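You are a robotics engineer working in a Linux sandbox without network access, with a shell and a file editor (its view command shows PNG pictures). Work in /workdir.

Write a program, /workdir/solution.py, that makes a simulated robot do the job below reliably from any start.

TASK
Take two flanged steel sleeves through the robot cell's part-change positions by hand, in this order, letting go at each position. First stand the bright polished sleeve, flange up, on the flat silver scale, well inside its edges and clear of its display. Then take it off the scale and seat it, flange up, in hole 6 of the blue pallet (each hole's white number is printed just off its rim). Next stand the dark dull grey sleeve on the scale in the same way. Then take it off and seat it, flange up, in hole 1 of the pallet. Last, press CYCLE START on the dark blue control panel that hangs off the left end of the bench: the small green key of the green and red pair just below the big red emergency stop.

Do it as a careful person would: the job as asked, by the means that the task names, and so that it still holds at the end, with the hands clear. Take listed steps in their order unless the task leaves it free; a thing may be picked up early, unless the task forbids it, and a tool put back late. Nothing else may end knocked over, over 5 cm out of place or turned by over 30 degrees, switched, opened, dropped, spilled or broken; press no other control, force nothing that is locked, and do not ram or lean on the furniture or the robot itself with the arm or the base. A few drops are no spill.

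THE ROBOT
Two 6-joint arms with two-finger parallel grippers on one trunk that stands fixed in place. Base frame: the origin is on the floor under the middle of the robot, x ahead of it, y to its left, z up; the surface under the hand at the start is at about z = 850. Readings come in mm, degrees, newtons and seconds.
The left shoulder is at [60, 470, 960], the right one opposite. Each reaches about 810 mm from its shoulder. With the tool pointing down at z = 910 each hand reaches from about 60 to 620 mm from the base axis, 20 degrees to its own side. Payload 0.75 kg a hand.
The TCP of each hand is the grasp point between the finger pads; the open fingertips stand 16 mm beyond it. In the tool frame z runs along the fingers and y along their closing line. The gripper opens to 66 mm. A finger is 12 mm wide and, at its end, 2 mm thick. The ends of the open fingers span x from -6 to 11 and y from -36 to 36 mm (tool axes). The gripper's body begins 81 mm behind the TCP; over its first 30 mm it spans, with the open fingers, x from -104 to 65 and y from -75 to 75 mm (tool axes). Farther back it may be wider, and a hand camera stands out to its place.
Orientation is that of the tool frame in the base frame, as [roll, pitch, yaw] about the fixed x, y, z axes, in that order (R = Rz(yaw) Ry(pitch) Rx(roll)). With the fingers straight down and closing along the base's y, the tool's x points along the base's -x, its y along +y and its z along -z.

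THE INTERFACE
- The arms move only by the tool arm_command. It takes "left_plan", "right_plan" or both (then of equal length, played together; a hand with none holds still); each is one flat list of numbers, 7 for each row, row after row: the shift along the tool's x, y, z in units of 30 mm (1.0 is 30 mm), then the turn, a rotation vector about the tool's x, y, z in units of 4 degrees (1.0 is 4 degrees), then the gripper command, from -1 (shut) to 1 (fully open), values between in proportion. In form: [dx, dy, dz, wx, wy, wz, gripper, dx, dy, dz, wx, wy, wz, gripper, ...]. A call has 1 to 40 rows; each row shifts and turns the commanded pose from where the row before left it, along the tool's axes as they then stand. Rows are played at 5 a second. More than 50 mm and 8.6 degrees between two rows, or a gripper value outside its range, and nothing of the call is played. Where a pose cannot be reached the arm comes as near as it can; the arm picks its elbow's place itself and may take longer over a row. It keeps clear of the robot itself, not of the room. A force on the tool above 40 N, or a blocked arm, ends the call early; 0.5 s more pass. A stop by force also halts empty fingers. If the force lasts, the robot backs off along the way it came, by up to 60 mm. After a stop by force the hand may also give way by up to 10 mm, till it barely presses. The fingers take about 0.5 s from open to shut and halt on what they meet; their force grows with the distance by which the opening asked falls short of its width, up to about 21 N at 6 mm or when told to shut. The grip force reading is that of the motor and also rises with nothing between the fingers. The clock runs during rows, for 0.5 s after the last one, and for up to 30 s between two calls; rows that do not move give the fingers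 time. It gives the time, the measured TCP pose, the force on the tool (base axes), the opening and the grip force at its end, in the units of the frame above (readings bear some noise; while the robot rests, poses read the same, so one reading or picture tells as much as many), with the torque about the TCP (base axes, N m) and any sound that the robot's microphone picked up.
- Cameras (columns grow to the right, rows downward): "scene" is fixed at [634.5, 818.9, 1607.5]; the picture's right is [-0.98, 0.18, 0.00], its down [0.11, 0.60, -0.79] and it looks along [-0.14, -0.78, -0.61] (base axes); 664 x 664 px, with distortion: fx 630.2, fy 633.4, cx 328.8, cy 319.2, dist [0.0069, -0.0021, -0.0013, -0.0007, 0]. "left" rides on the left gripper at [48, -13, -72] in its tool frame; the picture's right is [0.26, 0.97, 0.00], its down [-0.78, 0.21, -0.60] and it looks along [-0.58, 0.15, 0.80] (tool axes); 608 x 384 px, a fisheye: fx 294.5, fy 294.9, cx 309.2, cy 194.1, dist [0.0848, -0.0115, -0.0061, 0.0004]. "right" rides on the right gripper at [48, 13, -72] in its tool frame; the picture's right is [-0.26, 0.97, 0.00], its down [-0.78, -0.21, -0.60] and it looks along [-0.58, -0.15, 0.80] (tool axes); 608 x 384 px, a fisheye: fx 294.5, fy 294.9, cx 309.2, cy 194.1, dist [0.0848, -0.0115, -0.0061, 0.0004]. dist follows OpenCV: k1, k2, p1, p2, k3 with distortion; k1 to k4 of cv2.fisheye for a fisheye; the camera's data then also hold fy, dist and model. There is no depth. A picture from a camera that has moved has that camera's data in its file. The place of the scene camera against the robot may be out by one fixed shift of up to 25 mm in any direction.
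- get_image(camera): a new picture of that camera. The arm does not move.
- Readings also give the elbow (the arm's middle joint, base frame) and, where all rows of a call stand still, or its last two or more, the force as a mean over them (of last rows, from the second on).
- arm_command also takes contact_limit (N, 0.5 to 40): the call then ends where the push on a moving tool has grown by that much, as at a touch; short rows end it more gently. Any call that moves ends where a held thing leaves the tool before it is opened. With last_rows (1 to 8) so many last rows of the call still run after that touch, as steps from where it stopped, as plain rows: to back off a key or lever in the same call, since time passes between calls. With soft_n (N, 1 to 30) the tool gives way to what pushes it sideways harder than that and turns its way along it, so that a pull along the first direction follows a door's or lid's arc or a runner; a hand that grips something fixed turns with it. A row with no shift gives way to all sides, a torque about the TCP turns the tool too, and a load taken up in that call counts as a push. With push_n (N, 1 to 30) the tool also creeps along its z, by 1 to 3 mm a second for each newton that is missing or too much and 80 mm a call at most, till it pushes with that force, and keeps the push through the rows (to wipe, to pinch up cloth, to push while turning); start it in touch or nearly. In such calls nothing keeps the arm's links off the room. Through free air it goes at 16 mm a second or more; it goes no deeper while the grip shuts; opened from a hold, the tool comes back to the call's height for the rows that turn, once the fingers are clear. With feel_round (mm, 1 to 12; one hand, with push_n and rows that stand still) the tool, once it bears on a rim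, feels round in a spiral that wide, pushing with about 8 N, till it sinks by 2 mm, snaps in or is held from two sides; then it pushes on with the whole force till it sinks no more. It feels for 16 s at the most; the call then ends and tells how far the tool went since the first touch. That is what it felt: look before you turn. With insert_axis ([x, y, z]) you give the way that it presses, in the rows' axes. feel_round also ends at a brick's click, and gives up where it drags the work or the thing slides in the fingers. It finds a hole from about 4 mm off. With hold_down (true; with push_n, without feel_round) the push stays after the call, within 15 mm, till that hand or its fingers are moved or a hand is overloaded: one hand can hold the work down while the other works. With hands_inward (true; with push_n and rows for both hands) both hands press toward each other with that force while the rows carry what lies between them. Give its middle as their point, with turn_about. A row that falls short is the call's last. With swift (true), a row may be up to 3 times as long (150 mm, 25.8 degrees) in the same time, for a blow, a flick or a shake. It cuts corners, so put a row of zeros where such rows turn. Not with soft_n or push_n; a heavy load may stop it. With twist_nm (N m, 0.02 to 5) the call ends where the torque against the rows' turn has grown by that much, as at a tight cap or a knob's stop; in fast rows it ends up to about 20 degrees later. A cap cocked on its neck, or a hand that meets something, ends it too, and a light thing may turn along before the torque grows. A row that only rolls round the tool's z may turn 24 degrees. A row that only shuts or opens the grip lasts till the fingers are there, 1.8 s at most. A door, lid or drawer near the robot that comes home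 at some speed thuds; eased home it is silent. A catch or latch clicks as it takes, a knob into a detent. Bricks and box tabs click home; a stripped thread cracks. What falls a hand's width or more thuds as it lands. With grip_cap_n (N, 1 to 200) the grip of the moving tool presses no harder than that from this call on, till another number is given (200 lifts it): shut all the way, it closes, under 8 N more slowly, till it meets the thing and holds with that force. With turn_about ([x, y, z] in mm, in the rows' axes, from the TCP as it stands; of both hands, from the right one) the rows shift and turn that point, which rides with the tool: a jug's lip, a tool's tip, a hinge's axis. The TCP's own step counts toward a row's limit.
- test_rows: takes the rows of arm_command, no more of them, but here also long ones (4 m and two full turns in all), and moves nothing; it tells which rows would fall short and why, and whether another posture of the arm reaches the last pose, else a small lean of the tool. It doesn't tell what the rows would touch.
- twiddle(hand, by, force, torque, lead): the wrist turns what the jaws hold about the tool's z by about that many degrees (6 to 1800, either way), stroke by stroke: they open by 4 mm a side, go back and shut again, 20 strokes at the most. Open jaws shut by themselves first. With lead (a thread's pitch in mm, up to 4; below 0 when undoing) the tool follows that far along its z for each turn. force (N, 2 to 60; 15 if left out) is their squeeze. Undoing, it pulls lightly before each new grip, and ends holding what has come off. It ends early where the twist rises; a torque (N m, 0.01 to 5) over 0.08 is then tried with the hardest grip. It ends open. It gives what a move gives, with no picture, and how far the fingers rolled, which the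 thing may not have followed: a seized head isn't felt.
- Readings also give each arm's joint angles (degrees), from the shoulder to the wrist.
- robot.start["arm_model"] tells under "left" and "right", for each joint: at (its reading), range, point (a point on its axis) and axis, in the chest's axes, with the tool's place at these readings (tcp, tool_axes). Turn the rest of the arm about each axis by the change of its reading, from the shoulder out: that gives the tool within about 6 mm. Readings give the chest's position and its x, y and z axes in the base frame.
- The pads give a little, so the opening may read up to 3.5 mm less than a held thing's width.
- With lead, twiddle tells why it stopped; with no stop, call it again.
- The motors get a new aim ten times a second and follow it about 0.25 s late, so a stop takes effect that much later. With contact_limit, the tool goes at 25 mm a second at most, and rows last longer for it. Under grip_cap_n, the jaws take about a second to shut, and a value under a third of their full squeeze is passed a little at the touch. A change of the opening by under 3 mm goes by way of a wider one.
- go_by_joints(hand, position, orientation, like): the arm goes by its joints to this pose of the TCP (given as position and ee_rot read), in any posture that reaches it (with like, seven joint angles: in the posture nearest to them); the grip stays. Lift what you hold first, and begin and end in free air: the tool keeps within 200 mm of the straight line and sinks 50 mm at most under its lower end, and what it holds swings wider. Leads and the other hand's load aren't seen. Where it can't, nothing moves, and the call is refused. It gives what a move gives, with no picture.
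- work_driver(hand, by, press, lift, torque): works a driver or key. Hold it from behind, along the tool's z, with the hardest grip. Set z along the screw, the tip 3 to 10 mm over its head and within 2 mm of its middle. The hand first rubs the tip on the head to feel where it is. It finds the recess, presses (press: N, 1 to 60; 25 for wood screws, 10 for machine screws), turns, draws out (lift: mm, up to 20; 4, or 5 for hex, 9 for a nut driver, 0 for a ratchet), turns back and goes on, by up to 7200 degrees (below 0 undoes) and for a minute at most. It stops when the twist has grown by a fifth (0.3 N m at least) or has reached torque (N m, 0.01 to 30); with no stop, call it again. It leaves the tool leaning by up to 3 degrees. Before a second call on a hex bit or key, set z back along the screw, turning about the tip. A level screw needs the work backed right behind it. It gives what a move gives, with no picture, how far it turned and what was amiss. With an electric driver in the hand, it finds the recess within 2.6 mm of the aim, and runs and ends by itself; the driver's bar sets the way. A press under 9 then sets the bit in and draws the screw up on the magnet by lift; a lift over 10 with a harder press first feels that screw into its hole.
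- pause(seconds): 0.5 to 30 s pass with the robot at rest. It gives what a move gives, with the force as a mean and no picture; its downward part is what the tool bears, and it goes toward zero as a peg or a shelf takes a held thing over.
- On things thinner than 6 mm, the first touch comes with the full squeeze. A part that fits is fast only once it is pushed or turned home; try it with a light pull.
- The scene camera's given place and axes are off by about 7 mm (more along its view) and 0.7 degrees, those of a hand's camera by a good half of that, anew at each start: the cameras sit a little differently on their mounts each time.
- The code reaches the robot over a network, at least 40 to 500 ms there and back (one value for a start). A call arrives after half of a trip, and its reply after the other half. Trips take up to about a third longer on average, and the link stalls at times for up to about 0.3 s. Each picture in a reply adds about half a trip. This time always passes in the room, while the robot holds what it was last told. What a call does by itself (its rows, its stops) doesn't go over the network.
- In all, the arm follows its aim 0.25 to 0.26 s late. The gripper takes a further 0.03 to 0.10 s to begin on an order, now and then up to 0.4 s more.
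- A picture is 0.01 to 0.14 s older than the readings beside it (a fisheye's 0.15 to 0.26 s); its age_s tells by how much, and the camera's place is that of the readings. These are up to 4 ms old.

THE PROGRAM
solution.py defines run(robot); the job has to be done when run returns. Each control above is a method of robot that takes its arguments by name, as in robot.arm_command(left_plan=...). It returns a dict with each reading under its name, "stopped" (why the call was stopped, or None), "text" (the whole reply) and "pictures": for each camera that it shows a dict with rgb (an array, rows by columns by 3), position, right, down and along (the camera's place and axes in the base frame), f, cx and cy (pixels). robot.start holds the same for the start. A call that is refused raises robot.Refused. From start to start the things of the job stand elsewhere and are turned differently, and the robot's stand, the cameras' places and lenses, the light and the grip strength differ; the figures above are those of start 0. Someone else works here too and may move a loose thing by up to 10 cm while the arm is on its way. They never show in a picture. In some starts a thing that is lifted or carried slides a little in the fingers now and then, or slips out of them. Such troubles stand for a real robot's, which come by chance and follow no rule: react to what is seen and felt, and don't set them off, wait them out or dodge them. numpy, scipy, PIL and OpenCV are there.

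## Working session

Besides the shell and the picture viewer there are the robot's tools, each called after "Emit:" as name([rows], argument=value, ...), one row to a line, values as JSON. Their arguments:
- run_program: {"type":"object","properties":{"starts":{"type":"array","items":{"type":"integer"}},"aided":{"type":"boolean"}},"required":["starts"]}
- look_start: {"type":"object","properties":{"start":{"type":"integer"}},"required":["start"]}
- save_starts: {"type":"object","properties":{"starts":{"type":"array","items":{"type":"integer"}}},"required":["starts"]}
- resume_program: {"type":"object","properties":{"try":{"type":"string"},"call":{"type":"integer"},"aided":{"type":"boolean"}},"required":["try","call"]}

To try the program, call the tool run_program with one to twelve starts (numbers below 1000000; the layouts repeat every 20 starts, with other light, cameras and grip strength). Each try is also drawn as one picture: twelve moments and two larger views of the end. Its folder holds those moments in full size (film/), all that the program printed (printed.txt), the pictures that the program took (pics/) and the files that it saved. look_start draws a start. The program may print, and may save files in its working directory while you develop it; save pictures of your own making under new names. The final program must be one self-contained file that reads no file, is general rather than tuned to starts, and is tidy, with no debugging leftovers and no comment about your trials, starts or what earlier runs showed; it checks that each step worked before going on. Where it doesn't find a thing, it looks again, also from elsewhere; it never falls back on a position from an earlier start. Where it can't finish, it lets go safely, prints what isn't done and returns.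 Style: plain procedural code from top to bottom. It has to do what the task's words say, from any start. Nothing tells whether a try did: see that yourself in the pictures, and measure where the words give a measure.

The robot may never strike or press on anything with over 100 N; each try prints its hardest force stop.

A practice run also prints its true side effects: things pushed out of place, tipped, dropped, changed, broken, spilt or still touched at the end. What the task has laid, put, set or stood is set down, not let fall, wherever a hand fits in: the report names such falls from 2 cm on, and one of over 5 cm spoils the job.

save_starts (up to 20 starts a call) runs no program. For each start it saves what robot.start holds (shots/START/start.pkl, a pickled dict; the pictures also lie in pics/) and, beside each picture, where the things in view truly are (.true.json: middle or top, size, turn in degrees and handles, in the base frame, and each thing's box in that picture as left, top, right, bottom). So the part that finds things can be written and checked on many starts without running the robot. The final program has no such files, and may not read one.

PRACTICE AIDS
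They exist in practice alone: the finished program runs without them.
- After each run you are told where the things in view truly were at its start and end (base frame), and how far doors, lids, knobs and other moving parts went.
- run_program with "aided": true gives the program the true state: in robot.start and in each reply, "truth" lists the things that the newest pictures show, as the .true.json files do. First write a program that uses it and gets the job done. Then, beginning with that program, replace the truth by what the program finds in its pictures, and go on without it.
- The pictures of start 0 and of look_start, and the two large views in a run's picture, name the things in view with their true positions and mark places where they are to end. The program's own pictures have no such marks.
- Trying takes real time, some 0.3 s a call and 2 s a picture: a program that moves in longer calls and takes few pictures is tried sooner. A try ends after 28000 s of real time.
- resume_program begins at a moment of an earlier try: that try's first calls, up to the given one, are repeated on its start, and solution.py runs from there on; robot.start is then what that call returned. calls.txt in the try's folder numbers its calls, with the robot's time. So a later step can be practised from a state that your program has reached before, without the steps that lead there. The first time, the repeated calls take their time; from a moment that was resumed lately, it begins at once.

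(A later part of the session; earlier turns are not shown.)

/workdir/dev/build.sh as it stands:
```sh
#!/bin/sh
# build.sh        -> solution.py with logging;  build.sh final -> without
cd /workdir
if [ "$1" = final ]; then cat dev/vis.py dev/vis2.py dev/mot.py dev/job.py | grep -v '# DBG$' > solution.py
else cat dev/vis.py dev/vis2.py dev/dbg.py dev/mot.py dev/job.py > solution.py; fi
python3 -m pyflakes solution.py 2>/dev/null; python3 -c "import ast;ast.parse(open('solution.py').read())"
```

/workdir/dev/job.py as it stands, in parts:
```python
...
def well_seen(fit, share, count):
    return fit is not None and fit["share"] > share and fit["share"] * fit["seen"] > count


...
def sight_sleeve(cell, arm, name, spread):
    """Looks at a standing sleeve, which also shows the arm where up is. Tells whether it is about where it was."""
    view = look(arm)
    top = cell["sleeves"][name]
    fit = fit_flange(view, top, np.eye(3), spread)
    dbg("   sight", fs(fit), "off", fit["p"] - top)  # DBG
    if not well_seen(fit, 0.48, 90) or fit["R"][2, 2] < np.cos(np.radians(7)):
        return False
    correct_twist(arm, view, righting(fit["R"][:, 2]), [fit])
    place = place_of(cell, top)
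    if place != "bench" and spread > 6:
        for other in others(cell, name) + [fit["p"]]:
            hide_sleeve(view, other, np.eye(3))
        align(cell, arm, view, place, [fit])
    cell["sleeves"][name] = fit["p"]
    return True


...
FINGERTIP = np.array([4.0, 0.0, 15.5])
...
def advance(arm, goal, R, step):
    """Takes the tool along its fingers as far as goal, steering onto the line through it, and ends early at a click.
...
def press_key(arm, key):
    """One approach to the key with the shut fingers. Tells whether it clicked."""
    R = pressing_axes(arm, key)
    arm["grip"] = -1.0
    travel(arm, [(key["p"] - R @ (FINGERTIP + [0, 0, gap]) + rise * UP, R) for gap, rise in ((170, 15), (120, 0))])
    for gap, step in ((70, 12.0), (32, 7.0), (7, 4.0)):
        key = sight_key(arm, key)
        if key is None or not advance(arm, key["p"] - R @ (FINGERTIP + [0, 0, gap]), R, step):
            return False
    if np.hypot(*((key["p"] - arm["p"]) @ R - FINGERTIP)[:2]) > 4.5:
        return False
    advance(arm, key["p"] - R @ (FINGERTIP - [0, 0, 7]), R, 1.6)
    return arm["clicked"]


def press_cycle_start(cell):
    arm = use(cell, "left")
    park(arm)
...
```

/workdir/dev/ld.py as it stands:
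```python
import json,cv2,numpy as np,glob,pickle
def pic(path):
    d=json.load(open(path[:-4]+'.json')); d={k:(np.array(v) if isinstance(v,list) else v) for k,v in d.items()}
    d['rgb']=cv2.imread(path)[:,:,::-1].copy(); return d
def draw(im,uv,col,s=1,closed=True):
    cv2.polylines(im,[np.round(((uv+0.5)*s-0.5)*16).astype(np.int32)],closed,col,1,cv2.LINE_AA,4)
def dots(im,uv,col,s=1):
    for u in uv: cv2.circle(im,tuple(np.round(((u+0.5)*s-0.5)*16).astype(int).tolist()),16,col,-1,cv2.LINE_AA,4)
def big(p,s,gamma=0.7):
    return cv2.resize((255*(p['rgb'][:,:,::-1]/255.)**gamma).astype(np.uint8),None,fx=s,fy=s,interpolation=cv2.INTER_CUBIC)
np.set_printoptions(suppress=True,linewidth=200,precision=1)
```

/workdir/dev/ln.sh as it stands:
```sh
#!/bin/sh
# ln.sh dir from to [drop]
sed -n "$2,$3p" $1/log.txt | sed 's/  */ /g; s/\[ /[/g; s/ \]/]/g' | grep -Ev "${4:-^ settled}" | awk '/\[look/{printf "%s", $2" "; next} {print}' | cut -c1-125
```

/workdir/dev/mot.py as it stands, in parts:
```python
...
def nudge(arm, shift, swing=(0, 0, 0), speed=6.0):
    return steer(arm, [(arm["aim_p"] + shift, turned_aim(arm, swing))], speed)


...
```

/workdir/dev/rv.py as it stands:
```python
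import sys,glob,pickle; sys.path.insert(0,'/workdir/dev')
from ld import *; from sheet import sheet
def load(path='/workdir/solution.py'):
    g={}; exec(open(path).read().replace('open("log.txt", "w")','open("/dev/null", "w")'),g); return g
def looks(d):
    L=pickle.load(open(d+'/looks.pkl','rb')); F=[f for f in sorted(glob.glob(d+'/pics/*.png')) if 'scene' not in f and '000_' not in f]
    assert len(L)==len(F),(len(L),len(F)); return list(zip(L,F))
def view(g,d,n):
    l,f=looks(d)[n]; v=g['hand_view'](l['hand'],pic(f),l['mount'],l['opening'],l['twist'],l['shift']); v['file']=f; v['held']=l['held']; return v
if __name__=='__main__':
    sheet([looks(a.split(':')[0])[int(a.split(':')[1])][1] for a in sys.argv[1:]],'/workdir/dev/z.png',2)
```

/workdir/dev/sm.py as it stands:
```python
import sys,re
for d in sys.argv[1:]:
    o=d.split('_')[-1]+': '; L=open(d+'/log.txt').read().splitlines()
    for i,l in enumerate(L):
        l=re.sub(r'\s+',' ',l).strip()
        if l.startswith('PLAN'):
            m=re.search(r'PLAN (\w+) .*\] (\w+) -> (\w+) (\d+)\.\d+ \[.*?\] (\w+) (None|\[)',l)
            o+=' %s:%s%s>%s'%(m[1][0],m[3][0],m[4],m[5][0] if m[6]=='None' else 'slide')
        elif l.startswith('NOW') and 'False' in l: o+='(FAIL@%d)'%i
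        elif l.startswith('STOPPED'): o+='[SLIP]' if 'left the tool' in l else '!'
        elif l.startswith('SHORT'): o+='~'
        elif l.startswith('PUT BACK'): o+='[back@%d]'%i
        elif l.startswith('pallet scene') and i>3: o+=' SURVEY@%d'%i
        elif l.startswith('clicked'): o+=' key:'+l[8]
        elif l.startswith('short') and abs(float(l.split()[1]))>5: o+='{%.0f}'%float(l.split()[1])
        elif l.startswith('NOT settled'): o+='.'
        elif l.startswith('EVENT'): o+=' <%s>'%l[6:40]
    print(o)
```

Emit:
run_program(starts=[51,53,55,56,57,58,59,9])

```text
start 51: the program ran to its end; ended at 586 s after 349 calls; force stops 0; side effects: none; picture: runs/018_start51/film.png
truly, at the start (base frame, mm): polished sleeve middle [498.0, 125.0, 881.0], turned -80.0 degrees; bench scale pan top [418.0, -175.0, 868.0], turned -90.0 degrees; pallet nest 6 top [350.0, -23.0, 858.0], turned -90.0 degrees; dull sleeve middle [633.0, 108.0, 881.0], turned 80.0 degrees; pallet nest 1 top [430.0, 133.0, 858.0], turned -90.0 degrees; cycle start key middle [830.0, 324.0, 1118.0], slid to -0.0 (shut 0.0, open 2.0); fixture key middle [537.0, -290.0, 941.0], turned -90.0 degrees; bench scale tare button middle [314.0, -230.0, 869.0], slid to -0.0 (shut 0.0, open 2.0); fixture key switch middle [551.0, -290.0, 941.0], turned to -0.0 degrees (shut 0.0, open 90.0); plain spare fixture key middle [521.0, -290.0, 909.0], turned to 0.0 degrees (shut 0.0, open 80.0); path clear button middle [590.0, -538.0, 916.0], slid to -0.0 (shut 0.0, open 4.0); touch pad five middle [585.0, -390.0, 911.0], slid to -0.0 (shut 0.0, open 5.0); path selector middle [605.0, -485.0, 919.0], turned to 40.0 degrees (shut 0.0, open 120.0); touch pad three middle [635.0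, -290.0, 961.0], slid to -0.0 (shut 0.0, open 5.0); bench scale middle [400.0, -175.0, 859.0], turned -90.0 degrees; touch pad six middle [705.0, -410.0, 991.0], slid to -0.0 (shut 0.0, open 5.0)
truly, at the end (base frame, mm): polished sleeve middle [349.0, -24.0, 889.0], turned -95.0 degrees; bench scale pan top [418.0, -175.0, 868.0], turned -90.0 degrees; pallet nest 6 top [350.0, -23.0, 858.0], turned -90.0 degrees; dull sleeve middle [431.0, 130.0, 889.0], turned 71.0 degrees; pallet nest 1 top [430.0, 133.0, 858.0], turned -90.0 degrees; cycle start key middle [830.0, 324.0, 1118.0], slid to -0.0 (shut 0.0, open 2.0); fixture key middle [537.0, -290.0, 941.0], turned -90.0 degrees; bench scale tare button middle [314.0, -230.0, 869.0], slid to -0.0 (shut 0.0, open 2.0); fixture key switch middle [551.0, -290.0, 941.0], turned to -0.0 degrees (shut 0.0, open 90.0); plain spare fixture key middle [521.0, -290.0, 909.0], turned to 0.0 degrees (shut 0.0, open 80.0); path clear button middle [590.0, -538.0, 916.0], slid to -0.0 (shut 0.0, open 4.0); touch pad five middle [585.0, -390.0, 911.0], slid to -0.0 (shut 0.0, open 5.0); path selector middle [605.0, -485.0, 919.0], turned to 40.0 degrees (shut 0.0, open 120.0); touch pad three middle [635.0, -290.0, 961.0], slid to -0.0 (shut 0.0, open 5.0); bench scale middle [400.0, -175.0, 859.0], turned -90.0 degrees; touch pad six middle [705.0, -410.0, 991.0], slid to -0.0 (shut 0.0, open 5.0)
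truly, parts that move: cycle start key slides from 0 (shut) to 2 (open) mm: -0 at the start, -0 to 1.2 on the way, -0 at the end; bench scale tare button slides from 0 (shut) to 2 (open) mm: -0 at the start, -0 to -0 on the way, -0 at the end; fixture key switch turns from 0 (shut) to 90 (open) degrees: -0 at the start, -0 to -0 on the way, -0 at the end; plain spare fixture key turns from 0 (shut) to 80 (open) degrees: 0 at the start, 0 to 0 on the way, 0 at the end; path clear button slides from 0 (shut) to 4 (open) mm: -0 at the start, -0 to -0 on the way, -0 at the end; touch pad five slides from 0 (shut) to 5 (open) mm: -0 at the start, -0 to -0 on the way, -0 at the end; path selector turns from 0 (shut) to 120 (open) degrees: 40 at the start, 40 to 40 on the way, 40 at the end; touch pad three slides from 0 (shut) to 5 (open) mm: -0 at the start, -0 to -0 on the way, -0 at the end

start 53: the program ran to its end; ended at 582 s after 340 calls; force stops 0; side effects: none; picture: runs/018_start53/film.png
truly, at the start (base frame, mm): polished sleeve middle [451.0, 168.0, 881.0], turned -34.0 degrees; bench scale pan top [368.0, -149.0, 868.0], turned -90.0 degrees; pallet nest 6 top [300.0, 3.0, 858.0], turned -90.0 degrees; dull sleeve middle [504.0, 81.0, 881.0], turned -107.0 degrees; pallet nest 1 top [380.0, 159.0, 858.0], turned -90.0 degrees; cycle start key middle [780.0, 374.0, 1118.0], slid to -0.0 (shut 0.0, open 2.0); path clear button middle [540.0, -488.0, 916.0], slid to -0.0 (shut 0.0, open 4.0); path selector middle [555.0, -435.0, 919.0], turned to 40.0 degrees (shut 0.0, open 120.0); fixture key middle [487.0, -240.0, 941.0], turned -90.0 degrees; fixture key switch middle [501.0, -240.0, 941.0], turned to -0.0 degrees (shut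 0.0, open 90.0); plain spare fixture key middle [471.0, -240.0, 909.0], turned to 0.0 degrees (shut 0.0, open 80.0); bench scale tare button middle [264.0, -204.0, 869.0], slid to -0.0 (shut 0.0, open 2.0); touch pad six middle [655.0, -360.0, 991.0], slid to -0.0 (shut 0.0, open 5.0); touch pad three middle [585.0, -240.0, 961.0], slid to -0.0 (shut 0.0, open 5.0); bench scale middle [350.0, -149.0, 859.0], turned -90.0 degrees
truly, at the end (base frame, mm): polished sleeve middle [299.0, 2.0, 889.0], turned -48.0 degrees; bench scale pan top [368.0, -149.0, 868.0], turned -90.0 degrees; pallet nest 6 top [300.0, 3.0, 858.0], turned -90.0 degrees; dull sleeve middle [382.0, 157.0, 889.0], turned -101.0 degrees; pallet nest 1 top [380.0, 159.0, 858.0], turned -90.0 degrees; cycle start key middle [780.0, 374.0, 1118.0], slid to -0.0 (shut 0.0, open 2.0); path clear button middle [540.0, -488.0, 916.0], slid to -0.0 (shut 0.0, open 4.0); path selector middle [555.0, -435.0, 919.0], turned to 40.0 degrees (shut 0.0, open 120.0); fixture key middle [487.0, -240.0, 941.0], turned -90.0 degrees; fixture key switch middle [501.0, -240.0, 941.0], turned to -0.0 degrees (shut 0.0, open 90.0); plain spare fixture key middle [471.0, -240.0, 909.0], turned to 0.0 degrees (shut 0.0, open 80.0); bench scale tare button middle [264.0, -204.0, 869.0], slid to -0.0 (shut 0.0, open 2.0); touch pad six middle [655.0, -360.0, 991.0], slid to -0.0 (shut 0.0, open 5.0); touch pad three middle [585.0, -240.0, 961.0], slid to -0.0 (shut 0.0, open 5.0); bench scale middle [350.0, -149.0, 859.0], turned -90.0 degrees
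truly, parts that move: cycle start key slides from 0 (shut) to 2 (open) mm: -0 at the start, -0 to 1.6 on the way, -0 at the end; path clear button slides from 0 (shut) to 4 (open) mm: -0 at the start, -0 to -0 on the way, -0 at the end; path selector turns from 0 (shut) to 120 (open) degrees: 40 at the start, 40 to 40 on the way, 40 at the end; fixture key switch turns from 0 (shut) to 90 (open) degrees: -0 at the start, -0 to -0 on the way, -0 at the end; plain spare fixture key turns from 0 (shut) to 80 (open) degrees: 0 at the start, 0 to 0 on the way, 0 at the end; bench scale tare button slides from 0 (shut) to 2 (open) mm: -0 at the start, -0 to -0 on the way, -0 at the end; touch pad six slides from 0 (shut) to 5 (open) mm: -0 at the start, -0 to -0 on the way, -0 at the end; touch pad three slides from 0 (shut) to 5 (open) mm: -0 at the start, -0 to -0 on the way, -0 at the end

start 55: the program ran to its end; ended at 608 s after 372 calls; force stops 0; side effects: none; picture: runs/018_start55/film.png
truly, at the start (base frame, mm): polished sleeve middle [526.0, 193.0, 881.0], turned 176.0 degrees; bench scale pan top [418.0, -216.0, 868.0], turned -90.0 degrees; pallet nest 6 top [350.0, -64.0, 858.0], turned -90.0 degrees; dull sleeve middle [579.0, -4.0, 881.0], turned -80.0 degrees; pallet nest 1 top [430.0, 92.0, 858.0], turned -90.0 degrees; cycle start key middle [830.0, 424.0, 1118.0], slid to -0.0 (shut 0.0, open 2.0); bench scale tare button middle [314.0, -271.0, 869.0], slid to -0.0 (shut 0.0, open 2.0); path clear button middle [590.0, -438.0, 916.0], slid to -0.0 (shut 0.0, open 4.0); path selector middle [605.0, -385.0, 919.0], turned to 40.0 degrees (shut 0.0, open 120.0); bench scale middle [400.0, -216.0, 859.0], turned -90.0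 degrees; touch pad five middle [585.0, -290.0, 911.0], slid to -0.0 (shut 0.0, open 5.0); fixture key middle [537.0, -190.0, 941.0], turned -90.0 degrees; plain spare fixture key middle [521.0, -190.0, 909.0], turned to 0.0 degrees (shut 0.0, open 80.0)
truly, at the end (base frame, mm): polished sleeve middle [349.0, -63.0, 889.0], turned 152.0 degrees; bench scale pan top [418.0, -216.0, 868.0], turned -90.0 degrees; pallet nest 6 top [350.0, -64.0, 858.0], turned -90.0 degrees; dull sleeve middle [430.0, 92.0, 889.0], turned -91.0 degrees; pallet nest 1 top [430.0, 92.0, 858.0], turned -90.0 degrees; cycle start key middle [830.0, 424.0, 1118.0], slid to -0.0 (shut 0.0, open 2.0); bench scale tare button middle [314.0, -271.0, 869.0], slid to -0.0 (shut 0.0, open 2.0); path clear button middle [590.0, -438.0, 916.0], slid to -0.0 (shut 0.0, open 4.0); path selector middle [605.0, -385.0, 919.0], turned to 40.0 degrees (shut 0.0, open 120.0); bench scale middle [400.0, -216.0, 859.0], turned -90.0 degrees; touch pad five middle [585.0, -290.0, 911.0], slid to -0.0 (shut 0.0, open 5.0); fixture key middle [537.0, -190.0, 941.0], turned -90.0 degrees; plain spare fixture key middle [521.0, -190.0, 909.0], turned to 0.0 degrees (shut 0.0, open 80.0)
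truly, parts that move: cycle start key slides from 0 (shut) to 2 (open) mm: -0 at the start, -0 to 1.6 on the way, -0 at the end; bench scale tare button slides from 0 (shut) to 2 (open) mm: -0 at the start, -0 to -0 on the way, -0 at the end; path clear button slides from 0 (shut) to 4 (open) mm: -0 at the start, -0 to -0 on the way, -0 at the end; path selector turns from 0 (shut) to 120 (open) degrees: 40 at the start, 40 to 40 on the way, 40 at the end; touch pad five slides from 0 (shut) to 5 (open) mm: -0 at the start, -0 to -0 on the way, -0 at the end; plain spare fixture key turns from 0 (shut) to 80 (open) degrees: 0 at the start, 0 to 0 on the way, 0 at the end; touch pad one slides from 0 (shut) to 5 (open) mm: -0 at the start, -0 to -0 on the way, -0 at the end; touch pad three slides from 0 (shut) to 5 (open) mm: -0 at the start, -0 to -0 on the way, -0 at the end

start 56: the program ran to its end; ended at 516 s after 316 calls; force stops 0; side effects: none; picture: runs/018_start56/film.png
truly, at the start (base frame, mm): polished sleeve middle [380.0, 170.0, 889.0], turned -90.0 degrees; bench scale pan top [368.0, -138.0, 868.0], turned -90.0 degrees; pallet nest 6 top [300.0, 14.0, 858.0], turned -90.0 degrees; dull sleeve middle [495.0, 40.0, 881.0], turned -155.0 degrees; pallet nest 1 top [380.0, 170.0, 858.0], turned -90.0 degrees; cycle start key middle [780.0, 374.0, 1118.0], slid to -0.0 (shut 0.0, open 2.0); path clear button middle [540.0, -488.0, 916.0], slid to -0.0 (shut 0.0, open 4.0); path selector middle [555.0, -435.0, 919.0], turned to 40.0 degrees (shut 0.0, open 120.0); fixture key middle [487.0, -240.0, 941.0], turned -90.0 degrees; touch pad five middle [535.0, -340.0, 911.0], slid to -0.0 (shut 0.0, open 5.0); fixture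 key ring middle [471.0, -240.0, 930.0], turned to 0.0 degrees (shut 0.0, open 360.0); fixture key switch middle [501.0, -240.0, 941.0], turned to -0.0 degrees (shut 0.0, open 90.0); plain spare fixture key middle [471.0, -240.0, 909.0], turned to 0.0 degrees (shut 0.0, open 80.0); bench scale tare button middle [264.0, -193.0, 869.0], slid to -0.0 (shut 0.0, open 2.0); touch pad six middle [655.0, -360.0, 991.0], slid to -0.0 (shut 0.0, open 5.0); touch pad three middle [585.0, -240.0, 961.0], slid to -0.0 (shut 0.0, open 5.0)
truly, at the end (base frame, mm): polished sleeve middle [299.0, 16.0, 889.0], turned -99.0 degrees; bench scale pan top [368.0, -138.0, 868.0], turned -90.0 degrees; pallet nest 6 top [300.0, 14.0, 858.0], turned -90.0 degrees; dull sleeve middle [381.0, 168.0, 889.0], turned -157.0 degrees; pallet nest 1 top [380.0, 170.0, 858.0], turned -90.0 degrees; cycle start key middle [780.0, 374.0, 1118.0], slid to -0.0 (shut 0.0, open 2.0); path clear button middle [540.0, -488.0, 916.0], slid to -0.0 (shut 0.0, open 4.0); path selector middle [555.0, -435.0, 919.0], turned to 40.0 degrees (shut 0.0, open 120.0); fixture key middle [487.0, -240.0, 941.0], turned -90.0 degrees; fixture key ring middle [471.0, -240.0, 930.0], turned to 0.0 degrees (shut 0.0, open 360.0); fixture key switch middle [501.0, -240.0, 941.0], turned to -0.0 degrees (shut 0.0, open 90.0); plain spare fixture key middle [471.0, -240.0, 909.0], turned to 0.0 degrees (shut 0.0, open 80.0); bench scale tare button middle [264.0, -193.0, 869.0], slid to -0.0 (shut 0.0, open 2.0); touch pad six middle [655.0, -360.0, 991.0], slid to -0.0 (shut 0.0, open 5.0); touch pad three middle [585.0, -240.0, 961.0], slid to -0.0 (shut 0.0, open 5.0); bench scale middle [350.0, -138.0, 859.0],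 turned -90.0 degrees
truly, parts that move: cycle start key slides from 0 (shut) to 2 (open) mm: -0 at the start, -0 to 1.6 on the way, -0 at the end; path clear button slides from 0 (shut) to 4 (open) mm: -0 at the start, -0 to -0 on the way, -0 at the end; path selector turns from 0 (shut) to 120 (open) degrees: 40 at the start, 40 to 40 on the way, 40 at the end; touch pad five slides from 0 (shut) to 5 (open) mm: -0 at the start, -0 to -0 on the way, -0 at the end; fixture key ring turns from 0 (shut) to 360 (open) degrees: 0 at the start, 0 to 0 on the way, 0 at the end; fixture key switch turns from 0 (shut) to 90 (open) degrees: -0 at the start, -0 to -0 on the way, -0 at the end; plain spare fixture key turns from 0 (shut) to 80 (open) degrees: 0 at the start, 0 to 0 on the way, 0 at the end; bench scale tare button slides from 0 (shut) to 2 (open) mm: -0 at the start, -0 to -0 on the way, -0 at the end

start 57: the program ran to its end; ended at 706 s after 415 calls; force stops 0; side effects: none; picture: runs/018_start57/film.png
truly, at the start (base frame, mm): polished sleeve middle [477.0, 134.0, 881.0], turned 175.0 degrees; bench scale pan top [377.0, -190.0, 868.0], turned -90.0 degrees; pallet nest 6 top [309.0, -38.0, 858.0], turned -90.0 degrees; dull sleeve middle [590.0, -3.0, 881.0], turned 179.0 degrees; pallet nest 1 top [389.0, 118.0, 858.0], turned -90.0 degrees; cycle start key middle [830.0, 374.0, 1118.0], slid to -0.0 (shut 0.0, open 2.0); bench scale tare button middle [273.0, -245.0, 869.0], slid to -0.0 (shut 0.0, open 2.0); path clear button middle [590.0, -488.0, 916.0], slid to -0.0 (shut 0.0, open 4.0); path selector middle [605.0, -435.0, 919.0], turned to 40.0 degrees (shut 0.0, open 120.0); fixture key middle [537.0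, -240.0, 941.0], turned -90.0 degrees; touch pad five middle [585.0, -340.0, 911.0], slid to -0.0 (shut 0.0, open 5.0); fixture key switch middle [551.0, -240.0, 941.0], turned to -0.0 degrees (shut 0.0, open 90.0); plain spare fixture key middle [521.0, -240.0, 909.0], turned to 0.0 degrees (shut 0.0, open 80.0); bench scale middle [359.0, -190.0, 859.0], turned -90.0 degrees
truly, at the end (base frame, mm): polished sleeve middle [307.0, -38.0, 889.0], turned 162.0 degrees; bench scale pan top [377.0, -190.0, 868.0], turned -90.0 degrees; pallet nest 6 top [309.0, -38.0, 858.0], turned -90.0 degrees; dull sleeve middle [390.0, 117.0, 889.0], turned 172.0 degrees; pallet nest 1 top [389.0, 118.0, 858.0], turned -90.0 degrees; cycle start key middle [830.0, 374.0, 1118.0], slid to -0.0 (shut 0.0, open 2.0); bench scale tare button middle [273.0, -245.0, 869.0], slid to -0.0 (shut 0.0, open 2.0); path clear button middle [590.0, -488.0, 916.0], slid to -0.0 (shut 0.0, open 4.0); path selector middle [605.0, -435.0, 919.0], turned to 40.0 degrees (shut 0.0, open 120.0); fixture key middle [537.0, -240.0, 941.0], turned -90.0 degrees; touch pad five middle [585.0, -340.0, 911.0], slid to -0.0 (shut 0.0, open 5.0); fixture key switch middle [551.0, -240.0, 941.0], turned to -0.0 degrees (shut 0.0, open 90.0); plain spare fixture key middle [521.0, -240.0, 909.0], turned to 0.0 degrees (shut 0.0, open 80.0); bench scale middle [359.0, -190.0, 859.0], turned -90.0 degrees
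truly, parts that move: cycle start key slides from 0 (shut) to 2 (open) mm: -0 at the start, -0 to 1.6 on the way, -0 at the end; bench scale tare button slides from 0 (shut) to 2 (open) mm: -0 at the start, -0 to -0 on the way, -0 at the end; path clear button slides from 0 (shut) to 4 (open) mm: -0 at the start, -0 to -0 on the way, -0 at the end; path selector turns from 0 (shut) to 120 (open) degrees: 40 at the start, 40 to 40 on the way, 40 at the end; touch pad five slides from 0 (shut) to 5 (open) mm: -0 at the start, -0 to -0 on the way, -0 at the end; fixture key switch turns from 0 (shut) to 90 (open) degrees: -0 at the start, -0 to -0 on the way, -0 at the end; plain spare fixture key turns from 0 (shut) to 80 (open) degrees: 0 at the start, 0 to 0 on the way, 0 at the end; touch pad one slides from 0 (shut) to 5 (open) mm: -0 at the start, -0 to -0 on the way, -0 at the end

start 58: the program ran to its end; ended at 606 s after 365 calls; force stops 0; side effects: none; picture: runs/018_start58/film.png
truly, at the start (base frame, mm): polished sleeve middle [450.0, 140.0, 881.0], turned 29.0 degrees; bench scale pan top [368.0, -179.0, 868.0], turned -90.0 degrees; pallet nest 6 top [300.0, -27.0, 858.0], turned -90.0 degrees; dull sleeve middle [645.0, 39.0, 881.0], turned -143.0 degrees; pallet nest 1 top [380.0, 129.0, 858.0], turned -90.0 degrees; cycle start key middle [780.0, 424.0, 1118.0], slid to -0.0 (shut 0.0, open 2.0); path clear button middle [540.0, -438.0, 916.0], slid to -0.0 (shut 0.0, open 4.0); path selector middle [555.0, -385.0, 919.0], turned to 40.0 degrees (shut 0.0, open 120.0); bench scale tare button middle [264.0, -234.0, 869.0], slid to -0.0 (shut 0.0, open 2.0); fixture key middle [487.0, -190.0, 941.0], turned -90.0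 degrees; parts pallet middle [340.0, 51.0, 865.0], turned -90.0 degrees; plain spare fixture key middle [471.0, -190.0, 909.0], turned to 0.0 degrees (shut 0.0, open 80.0); bench scale middle [350.0, -179.0, 859.0], turned -90.0 degrees; touch pad six middle [655.0, -310.0, 991.0], slid to -0.0 (shut 0.0, open 5.0); touch pad three middle [585.0, -190.0, 961.0], slid to -0.0 (shut 0.0, open 5.0)
truly, at the end (base frame, mm): polished sleeve middle [302.0, -26.0, 889.0], turned 12.0 degrees; bench scale pan top [368.0, -179.0, 868.0], turned -90.0 degrees; pallet nest 6 top [300.0, -27.0, 858.0], turned -90.0 degrees; dull sleeve middle [380.0, 129.0, 889.0], turned -158.0 degrees; pallet nest 1 top [380.0, 129.0, 858.0], turned -90.0 degrees; cycle start key middle [780.0, 424.0, 1118.0], slid to -0.0 (shut 0.0, open 2.0); path clear button middle [540.0, -438.0, 916.0], slid to -0.0 (shut 0.0, open 4.0); path selector middle [555.0, -385.0, 919.0], turned to 40.0 degrees (shut 0.0, open 120.0); bench scale tare button middle [264.0, -234.0, 869.0], slid to -0.0 (shut 0.0, open 2.0); fixture key middle [487.0, -190.0, 941.0], turned -90.0 degrees; fixture key ring middle [471.0, -190.0, 930.0], turned to 0.0 degrees (shut 0.0, open 360.0); plain spare fixture key middle [471.0, -190.0, 909.0], turned to 0.0 degrees (shut 0.0, open 80.0); bench scale middle [350.0, -179.0, 859.0], turned -90.0 degrees; touch pad six middle [655.0, -310.0, 991.0], slid to -0.0 (shut 0.0, open 5.0); touch pad three middle [585.0, -190.0, 961.0], slid to -0.0 (shut 0.0, open 5.0); control emergency stop middle [745.0, 421.0, 1192.0], slid to 0.0 (shut 0.0, open 6.0)
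truly, parts that move: cycle start key slides from 0 (shut) to 2 (open) mm: -0 at the start, -0 to 1.6 on the way, -0 at the end; path clear button slides from 0 (shut) to 4 (open) mm: -0 at the start, -0 to -0 on the way, -0 at the end; path selector turns from 0 (shut) to 120 (open) degrees: 40 at the start, 40 to 40 on the way, 40 at the end; bench scale tare button slides from 0 (shut) to 2 (open) mm: -0 at the start, -0 to -0 on the way, -0 at the end; plain spare fixture key turns from 0 (shut) to 80 (open) degrees: 0 at the start, 0 to 0 on the way, 0 at the end; touch pad six slides from 0 (shut) to 5 (open) mm: -0 at the start, -0 to -0 on the way, -0 at the end; touch pad three slides from 0 (shut) to 5 (open) mm: -0 at the start, -0 to -0 on the way, -0 at the end; touch pad one slides from 0 (shut) to 5 (open) mm: -0 at the start, -0 to -0 on the way, -0 at the end

start 59: the program ran to its end; ended at 634 s after 362 calls; force stops 0; side effects: none; picture: runs/018_start59/film.png
truly, at the start (base frame, mm): polished sleeve middle [368.0, 168.0, 889.0], turned -90.0 degrees; bench scale pan top [356.0, -140.0, 868.0], turned -90.0 degrees; pallet nest 6 top [288.0, 12.0, 858.0], turned -90.0 degrees; dull sleeve middle [480.0, 133.0, 881.0], turned 3.0 degrees; pallet nest 1 top [368.0, 168.0, 858.0], turned -90.0 degrees; cycle start key middle [830.0, 424.0, 1118.0], slid to -0.0 (shut 0.0, open 2.0); path clear button middle [590.0, -438.0, 916.0], slid to -0.0 (shut 0.0, open 4.0); path selector middle [605.0, -385.0, 919.0], turned to 40.0 degrees (shut 0.0, open 120.0); bench scale tare button middle [252.0, -195.0, 869.0], slid to -0.0 (shut 0.0, open 2.0); touch pad five middle [585.0, -290.0, 911.0], slid to -0.0 (shut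 0.0, open 5.0); parts pallet middle [328.0, 90.0, 865.0], turned -90.0 degrees; fixture key middle [537.0, -190.0, 941.0], turned -90.0 degrees; fixture key ring middle [521.0, -190.0, 930.0], turned to 0.0 degrees (shut 0.0, open 360.0); fixture key switch middle [551.0, -190.0, 941.0], turned to -0.0 degrees (shut 0.0, open 90.0); plain spare fixture key middle [521.0, -190.0, 909.0], turned to 0.0 degrees (shut 0.0, open 80.0); bench scale middle [338.0, -140.0, 859.0], turned -90.0 degrees
truly, at the end (base frame, mm): polished sleeve middle [287.0, 14.0, 889.0], turned -100.0 degrees; bench scale pan top [356.0, -140.0, 868.0], turned -90.0 degrees; pallet nest 6 top [288.0, 12.0, 858.0], turned -90.0 degrees; dull sleeve middle [368.0, 166.0, 889.0], turned 0.0 degrees; pallet nest 1 top [368.0, 168.0, 858.0], turned -90.0 degrees; cycle start key middle [830.0, 424.0, 1118.0], slid to -0.0 (shut 0.0, open 2.0); path clear button middle [590.0, -438.0, 916.0], slid to -0.0 (shut 0.0, open 4.0); path selector middle [605.0, -385.0, 919.0], turned to 40.0 degrees (shut 0.0, open 120.0); bench scale tare button middle [252.0, -195.0, 869.0], slid to -0.0 (shut 0.0, open 2.0); touch pad five middle [585.0, -290.0, 911.0], slid to -0.0 (shut 0.0, open 5.0); fixture key middle [537.0, -190.0, 941.0], turned -90.0 degrees; fixture key switch middle [551.0, -190.0, 941.0], turned to -0.0 degrees (shut 0.0, open 90.0); bench scale middle [338.0, -140.0, 859.0], turned -90.0 degrees
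truly, parts that move: cycle start key slides from 0 (shut) to 2 (open) mm: -0 at the start, -0 to 1.6 on the way, -0 at the end; path clear button slides from 0 (shut) to 4 (open) mm: -0 at the start, -0 to -0 on the way, -0 at the end; path selector turns from 0 (shut) to 120 (open) degrees: 40 at the start, 40 to 40 on the way, 40 at the end; bench scale tare button slides from 0 (shut) to 2 (open) mm: -0 at the start, -0 to -0 on the way, -0 at the end; touch pad five slides from 0 (shut) to 5 (open) mm: -0 at the start, -0 to -0 on the way, -0 at the end; fixture key ring turns from 0 (shut) to 360 (open) degrees: 0 at the start, 0 to 0 on the way, 0 at the end; fixture key switch turns from 0 (shut) to 90 (open) degrees: -0 at the start, -0 to -0 on the way, -0 at the end; plain spare fixture key turns from 0 (shut) to 80 (open) degrees: 0 at the start, 0 to 0 on the way, 0 at the end

start 9: the program ran to its end; ended at 636 s after 317 calls; force stops 0; side effects: none; picture: runs/018_start9/film.png
truly, at the start (base frame, mm): polished sleeve middle [380.0, 174.0, 889.0], turned -90.0 degrees; bench scale pan top [368.0, -134.0, 868.0], turned -90.0 degrees; pallet nest 6 top [300.0, 18.0, 858.0], turned -90.0 degrees; dull sleeve middle [489.0, 110.0, 881.0], turned 146.0 degrees; pallet nest 1 top [380.0, 174.0, 858.0], turned -90.0 degrees; cycle start key middle [780.0, 374.0, 1118.0], slid to -0.0 (shut 0.0, open 2.0); path clear button middle [540.0, -488.0, 916.0], slid to -0.0 (shut 0.0, open 4.0); path selector middle [555.0, -435.0, 919.0], turned to 40.0 degrees (shut 0.0, open 120.0); fixture key middle [487.0, -240.0, 941.0], turned -90.0 degrees; touch pad five middle [535.0, -340.0, 911.0], slid to -0.0 (shut 0.0, open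 5.0); fixture key ring middle [471.0, -240.0, 930.0], turned to 0.0 degrees (shut 0.0, open 360.0); fixture key switch middle [501.0, -240.0, 941.0], turned to -0.0 degrees (shut 0.0, open 90.0); plain spare fixture key middle [471.0, -240.0, 909.0], turned to 0.0 degrees (shut 0.0, open 80.0); bench scale tare button middle [264.0, -189.0, 869.0], slid to -0.0 (shut 0.0, open 2.0); touch pad six middle [655.0, -360.0, 991.0], slid to -0.0 (shut 0.0, open 5.0); parts pallet middle [340.0, 96.0, 865.0], turned -90.0 degrees
truly, at the end (base frame, mm): polished sleeve middle [298.0, 17.0, 889.0], turned -106.0 degrees; bench scale pan top [368.0, -134.0, 868.0], turned -90.0 degrees; pallet nest 6 top [300.0, 18.0, 858.0], turned -90.0 degrees; dull sleeve middle [322.0, 172.0, 899.0], turned 99.0 degrees; pallet nest 1 top [380.0, 174.0, 858.0], turned -90.0 degrees; cycle start key middle [780.0, 374.0, 1118.0], slid to -0.0 (shut 0.0, open 2.0); path clear button middle [540.0, -488.0, 916.0], slid to -0.0 (shut 0.0, open 4.0); path selector middle [555.0, -435.0, 919.0], turned to 40.0 degrees (shut 0.0, open 120.0); fixture key middle [487.0, -240.0, 941.0], turned -90.0 degrees; touch pad five middle [535.0, -340.0, 911.0], slid to -0.0 (shut 0.0, open 5.0); fixture key switch middle [501.0, -240.0, 941.0], turned to -0.0 degrees (shut 0.0, open 90.0); plain spare fixture key middle [471.0, -240.0, 909.0], turned to 0.0 degrees (shut 0.0, open 80.0); bench scale tare button middle [264.0, -189.0, 869.0], slid to -0.0 (shut 0.0, open 2.0); touch pad six middle [655.0, -360.0, 991.0], slid to -0.0 (shut 0.0, open 5.0); touch pad three middle [585.0, -240.0, 961.0], slid to -0.0 (shut 0.0, open 5.0)
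truly, parts that move: cycle start key slides from 0 (shut) to 2 (open) mm: -0 at the start, -0 to -0 on the way, -0 at the end; path clear button slides from 0 (shut) to 4 (open) mm: -0 at the start, -0 to -0 on the way, -0 at the end; path selector turns from 0 (shut) to 120 (open) degrees: 40 at the start, 40 to 40 on the way, 40 at the end; touch pad five slides from 0 (shut) to 5 (open) mm: -0 at the start, -0 to -0 on the way, -0 at the end; fixture key ring turns from 0 (shut) to 360 (open) degrees: 0 at the start, 0 to 0 on the way, 0 at the end; fixture key switch turns from 0 (shut) to 90 (open) degrees: -0 at the start, -0 to -0 on the way, -0 at the end; plain spare fixture key turns from 0 (shut) to 80 (open) degrees: 0 at the start, 0 to 0 on the way, 0 at the end; bench scale tare button slides from 0 (shut) to 2 (open) mm: -0 at the start, -0 to -0 on the way, -0 at the end
Stopped, because a sleeve was not found standing. Not done: seat the dull sleeve in hole 1; check both seats; press CYCLE START.
```

```bash
cd /workdir; python3 dev/sm.py runs/018_*; grep -n "STOPPED\|SOUND" runs/018_start9/log.txt | cut -c1-200; wc -l runs/018_start9/log.txt; grep -h -B4 -A1 "SOUND heard: click" runs/018_start51/log.txt | cut -c1-140; grep -h "EVENT" runs/018_*/log.txt
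```

```text
start51:  p:l21>p p:r28>s p:r15>6 d:l47>p <slide [-84. 12. -0.] 76.47 True 30> d:l34>p d:r34>s d:r37>p d:l29>1 key:T
start53:  p:l15>p p:r28>s p:r15>6 d:l30>p d:r34>s. d:r35>p. d:l15>1.. key:T
start55:  p:l30>p p:r18>s. p:r15>6 d:l56>p <slide [-48. 120. -0.] 113.10 True > d:l30>p d:r36>s d:r36>p d:l15>1 key:T
start56:  p:l15>p p:r30>s p:r16>6 d:l40>s d:r36>p d:l15>1 key:T
start57:  p:l21>p. p:r18>s p:r15>6 d:l59>p <slide [-54. 90. -0.] 99.48 True 72>(FAIL@156) SURVEY@157 d:l35>p d:r37>s d:r28>p d:l15>1 SURVEY@301 d:l15>1 key:T
start58:  p:l15>p p:r22>s p:r15>6 d:l60>p <slide [-66. 102. -0.] 112.44 True >. d:l36>p d:r27>s d:r29>p d:l21>1 key:T
start59:  p:l15>p p:r28>s. p:r15>6 d:l16>p SURVEY@139 d:l31>p d:r33>s d:r33>p d:l15>1 key:T
start9:  p:l15>p. p:r30>s SURVEY@58 p:r22>s p:r15>6 d:l40>s. d:r36>p d:l15>1[SLIP](FAIL@252) SURVEY@253
250:STOPPED stopped in row 12 (left hand): the held thing left the tool; the commanded pose is now the [377.3 176.8 978.6] [-4.9  4.6 -3.4]
270 runs/018_start9/log.txt
    advance [ 0.2 -0.   2.9] lag [13.   1.3 -2.1] [ -3.9   1.6 -27.6]
    advance [ 0.2  0.2 -1.5] lag [12.9  1.1 -1.7] [ -3.1  -0.2 -25.4]
    advance [ 0.2  0.2 12.5] lag [12.9  1.1 -1.7] [ -3.1  -0.2 -25.4]
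    advance [-1.   0.7 10.7] lag [14.   0.5 -1.5] [ -4.    1.1 -24. ]
SOUND heard: click
clicked True
SOUND heard: click, click, click
EVENT slide [-84.  12.  -0.] 76.47 True 30.50
EVENT slide [-48. 120.  -0.] 113.10 True 16.68
EVENT slide [-54.  90.  -0.] 99.48 True 72.50
EVENT slide [-66. 102.  -0.] 112.44 True 57.50
```

```bash
cd /workdir && sh dev/ln.sh runs/018_start57 142 157; echo; sh dev/ln.sh runs/018_start57 293 302; echo; sh dev/ln.sh runs/018_start59 136 140; echo;  sh dev/ln.sh runs/018_start9 54 58; echo; sh dev/ln.sh runs/018_start9 240 270; python3 - <<'E'
import pickle,glob,numpy as np
np.set_printoptions(precision=1,suppress=True)
for d in sorted(glob.glob('runs/018_*')):
    L=open(d+'/log.txt').read().splitlines(); C=pickle.load(open(d+'/calls.pkl','rb'))
    k=[i for i,l in enumerate(L) if 'click' in l]
    if k:
        j=[i for i,c in enumerate(C) if c['line']<=k[0]][-1]
        print(d[-2:],[(round(float(c['F']@c['aim_R'][:,2]),1),round(float((c['p']-C[j]['p'])@c['aim_R'][:,2]),1)) for c in C[j-3:j+1]])
E
```

```text
 sight [582.4 -2.4 909.2] [-0.1 0.6 0.5] sh 0.90 n 136 off [0.2 -3.8 -1.7]
20  sight [583.5 -1.7 910.2] [0. 0. 0.6] sh 0.91 n 220 off [0.2 0.6 0.6]
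grasp off [1.2 -0.3 -0.2] reach 548.54
opening 55.90
 slide [-55.3 93.1 0.] lag [0. 0.1 -2.1] [-6.9 5.5 2.8] 55.90 [0. 0. 0.]
 slide [-42.4 76.8 0.] lag [-1.6 -2.5 -11.7] [17.9 -18.2 1.6] 55.90 [-0.4 -0.6 0.2]
 slide [-32.3 59.5 0.] lag [-1.1 -4.5 -11.8] [18. -15.4 -0.1] 55.90 [0. -0.4 0.]
 slide [-21.3 40.2 0.] lag [-1.6 -4.5 -12.1] [16.9 -9.1 -4.3] 55.90 [0.3 -0.3 -0.7]
 slide [-12.3 19.7 -0.] lag [-0.3 -3.4 -6.6] [8.8 -12.4 -6.3] 55.90 [0.3 0.7 0.6]
 slide [-1. 0.3 -0.] lag [0.1 -2.7 -11.3] [10.2 -12.7 -7.5] 55.90 [0. -0.3 -0.1]
21  sight [526.5 93.8 910.4] [-0.5 0. 0.5] sh 0.89 n 79 off [-2.6 2.7 -0.5]
NOW dull False [529.2 91.1 910.9] bench

 align pallet [344. 47.8 878.9] [-0.4 0. -0.8] sh 0.96 n 144 off [-0.7 0.2 -0.2]
NOW dull True [345.5 47.9 941.] pallet
PLAN dull [345.5 47.9 941.] pallet -> left 15.00 [385.4 125.3 919.1] 1 None
39  sight [347.8 48.7 940.5] [-0.6 -0.1 0.2] sh 0.63 n 226 off [2.3 0.8 -0.6]
 align pallet [346.6 49.7 879.] [0.3 0.1 -0.4] sh 1.00 n 126 off [1.9 2.1 -0.]
40  sight [350.9 37.8 938.] [1.2 -2.7 -0.2] sh 0.20 n 235 off [5.4 -10.3 -2.3]
pallet scene [344.8 47.6 879.1] [-0.1 -0. -0.5] sh 0.73 n 276

 sight [479.3 134.6 912.4] [-1. 0.7 0.] sh 0.70 n 236 off [-0.8 0.3 2.5]
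19  sight [479.3 129.3 920.5] [3.6 2.3 -0.] sh 0.15 n 237 off [-1.3 -7.2 8.2]
pallet scene [326.2 92. 879.7] [0.1 -0.4 -0.] sh 0.87 n 276

 sight [337.1 59.3 944.1] [0.2 0.1 0.] sh 0.72 n 231 off [0.8 -1. 0.4]
 align pallet [336.4 99.3 881.9] [-0.2 0.3 -0.5] sh 0.94 n 181 off [0.9 -1.2 0.7]
10  sight [329.9 60.7 950.4] [-0.7 1.8 -0.3] sh 0.17 n 239 off [-6.6 0.7 7.2]

grasp off [-0.4 -0.6 -0.5] reach 497.34
opening 57.20
 lift [0. 0. 18.6] lag [-0.5 -0.2 3.8] [-5.2 6.3 4.5] 57.20 [0. 0. 0.]
 lift [2. -1.9 18.5] lag [-2.5 1.7 -4.1] [-12.7 16. -6.8] 57.20 [-0.6 -0.5 -0.]
 lift [0.8 -1.2 14.9] lag [-2.9 2.5 -8.5] [-12. 16.1 -8.5] 57.20 [-0.7 -0.6 -0.5]
 lift [0.8 -0.5 14.3] lag [-3.6 2.8 -15.9] [-3.8 5.7 -8.3] 57.20 [-0.7 -0.5 -0.1]
 lift [0. 0.6 12.] lag [-3.4 2.1 -21.6] [-5.3 6.2 -11.7] 57.20 [-0.4 -0.3 0.4]
 lift [0. 0.2 9.7] lag [-3.4 2. -27.3] [-3.2 3.1 -14.8] 57.20 [-0.5 -0.5 0.1]
 lift [-0.9 1. 4.7] lag [-2.5 1. -30.3] [8.8 -12.7 -8.3] 57.20 [-0.1 -0.2 0.1]
 lift [-1.5 -0.8 -1.5] lag [-1.2 2. -32.1] [3.2 -2.3 -14.5] 57.20 [-0.3 0.2 -0.4]
STOPPED stopped in row 12 (left hand): the held thing left the tool; the commanded pose is now the [377.3 176.8 978.6] [-4.9 
 lift [0. 0. -22.1] lag [0. 0. 0.] [-4.9 4.6 -3.4] 0.00 [0. 0. 0.]
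 lift [0. 0. -22.1] lag [0. 0. 0.] [-4.9 4.6 -3.4] 0.00 [0. 0. 0.]
NOW dull False [377.3 66.5 942.1] pallet
pallet scene [333.1 102.6 882.8] [-0.4 -0. -0.1] sh 0.77 n 276
36 pallet right [332.7 103.6 876.5] [0.1 -0.1 0.5] sh 0.80 n 235
37 scale [349.9 -127.6 868.] [-0.4 -1.2 -0.1] sh 0.91 n 191 match 0.818 display 0.025
twist right [-3.4 -2.4 2.6] shift [-2.3 2.3 -3.9]
38 pallet left [333. 101.7 880.1] [-0. 0.4 -0.2] sh 0.81 n 251
twist left [2.5 0.4 1.9] shift [-1.5 16.2 -2.7]
 flange [280.6 32.6 935.7] [-1.6 -0.4 -0.1] sh 0.80 n 237 rings 0.747 shine 0.028
39  flange [288.8 22.4 914.3] [-1.7 0.8 -0.] sh 0.67 n 237 rings 0.818 shine 0.138
40 41 42  flange [292.7 24.2 916.8] [0.4 -1.3 1.] sh 0.72 n 235 rings 0.806 shine 0.506
43 
51 [(-27.7, -7.8), (-25.5, -3.4), (-24.0, -1.6), (-31.9, 0.0)]
53 [(-18.8, -4.7), (-20.1, -1.9), (-20.5, -0.9), (-26.0, 0.0)]
55 [(-21.6, -8.0), (-20.5, -3.7), (-20.6, -2.6), (-29.6, 0.0)]
56 [(-20.8, -4.5), (-21.1, -3.2), (-21.2, -2.1), (-25.2, 0.0)]
57 [(-31.7, -5.3), (-31.8, -4.3), (-29.7, -2.0), (-30.0, 0.0)]
58 [(-18.8, -4.5), (-18.5, -3.0), (-18.7, -0.9), (-25.7, 0.0)]
59 [(-21.4, -5.5), (-20.2, -2.9), (-23.0, -1.8), (-28.6, 0.0)]
```

```bash
cd /workdir && python3 - <<'E'
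s=open('dev/job.py').read()
s=s.replace("well_seen(fit, 0.48, 90)","well_seen(fit, 0.48, 60)")
s=s.replace('''    advance(arm, key["p"] - R @ (FINGERTIP - [0, 0, 7]), R, 1.6)
    return arm["clicked"]
''','''    advance(arm, key["p"] - R @ (FINGERTIP - [0, 0, 7]), R, 1.6)
    clicked = arm["clicked"]
    if clicked:
        nudge(arm, 0.8 * R[:, 2])
    return clicked
''')
open('dev/job.py','w').write(s)
E
sh dev/build.sh; mkdir -p dev/v2 && cp dev/{vis,vis2,dbg,mot,job}.py dev/v2/
cat > dev/lie.py <<'E'
import sys,pickle; sys.path.insert(0,'/workdir/dev')
from rv import *
import numpy as np, cv2
np.set_printoptions(precision=1,suppress=True,linewidth=200)
def samples(g):
    out=[]
    for s in (24,29,33,36):
        for i,d in enumerate(pickle.load(open('/workdir/runs/016_start%d/drops.pkl'%s,'rb'))):
            v=g['hand_view'](d['hand'],d['pic'],d['mount'],d['opening'],d['twist'],d['shift'])
            out.append((('%d:%d'%(s,i)),v,d))
    return out
if __name__=='__main__':
    g=load(); tiles=[]
    for n,v,d in samples(g):
        t=[t for t in d['truth'] if t['name'].startswith(d['name'])]
        if t and t[0]['tilt']>10:
            print(n,d['name'],d['hand'],np.array(t[0]['centre']),t[0]['tilt'],t[0]['yaw'],d['pallet']['p'])
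            u=g['project'](v,np.array(t[0]['centre'])); k=v['f']/np.linalg.norm(v['p']-t[0]['centre']); h=55*k
            M=np.array([[140/h,0,140-u[0]*140/h],[0,140/h,140-u[1]*140/h]])
            im=cv2.warpAffine(np.asarray(d['pic']['rgb'],np.uint8),M,(280,280),flags=cv2.INTER_CUBIC); cv2.putText(im,n,(3,14),0,0.5,(255,255,0)); tiles.append(im)
    while len(tiles)%5: tiles.append(tiles[0]*0)
    cv2.imwrite('/workdir/dev/z.png',np.vstack([np.hstack(tiles[i:i+5]) for i in range(0,len(tiles),5)])[...,::-1])
    print(t)
E
python3 dev/lie.py
```

```text
24:2 polished left [ 320. -105.  904.] 76 -170.0 [338.9 -26.4 879.3]
24:3 polished left [ 320. -105.  904.] 76 -170.0 [338.9 -26.4 879.3]
24:4 polished right [ 320. -105.  904.] 76 -170.0 [338.9 -26.4 879.3]
24:6 dull left [484.  66. 874.] 76 109.0 [338.9 -26.4 879.3]
24:7 dull left [484.  66. 874.] 76 109.0 [338.9 -26.4 879.3]
24:8 dull right [484.  66. 874.] 76 109.0 [338.9 -26.4 879.3]
29:0 polished left [340. -57. 890.] 72 -136.0 [334.7 101.7 880.5]
29:1 polished left [340. -57. 890.] 72 -136.0 [334.7 101.7 880.5]
29:2 polished right [340. -57. 890.] 72 -136.0 [334.7 101.7 880.5]
29:3 dull left [564.  65. 881.] 180 17.0 [334.7 101.7 880.5]
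29:4 dull left [564.  65. 881.] 180 17.0 [334.7 101.7 880.5]
29:5 dull right [564.  65. 881.] 180 17.0 [334.7 101.7 880.5]
33:1 polished left [491.  42. 873.] 76 95.0 [341.8  79.4 877.5]
33:2 polished left [491.  42. 873.] 76 95.0 [341.8  79.4 877.5]
33:3 polished right [491.  42. 873.] 76 95.0 [341.8  79.4 877.5]
33:4 dull left [238. 482.  24.] 76 29.0 [341.8  79.4 877.5]
36:0 polished left [378. -87. 892.] 76 -100.0 [342.4  90.9 876.1]
36:1 polished left [378. -87. 892.] 76 -100.0 [342.4  90.9 876.1]
36:2 polished right [378. -87. 892.] 76 -100.0 [342.4  90.9 876.1]
36:3 dull left [160. 157. 849.] 91 -84.0 [342.4  90.9 876.1]
36:4 dull left [160. 157. 849.] 91 -84.0 [342.4  90.9 876.1]
36:5 dull right [160. 157. 849.] 91 -84.0 [342.4  90.9 876.1]
[{'name': 'dull sleeve', 'centre': [160.0, 157.0, 849.0], 'size': [58.0, 58.0, 62.0], 'yaw': -84.0, 'tilt': 91, 'foot_top_z': [808.0, 890.0]}]
```

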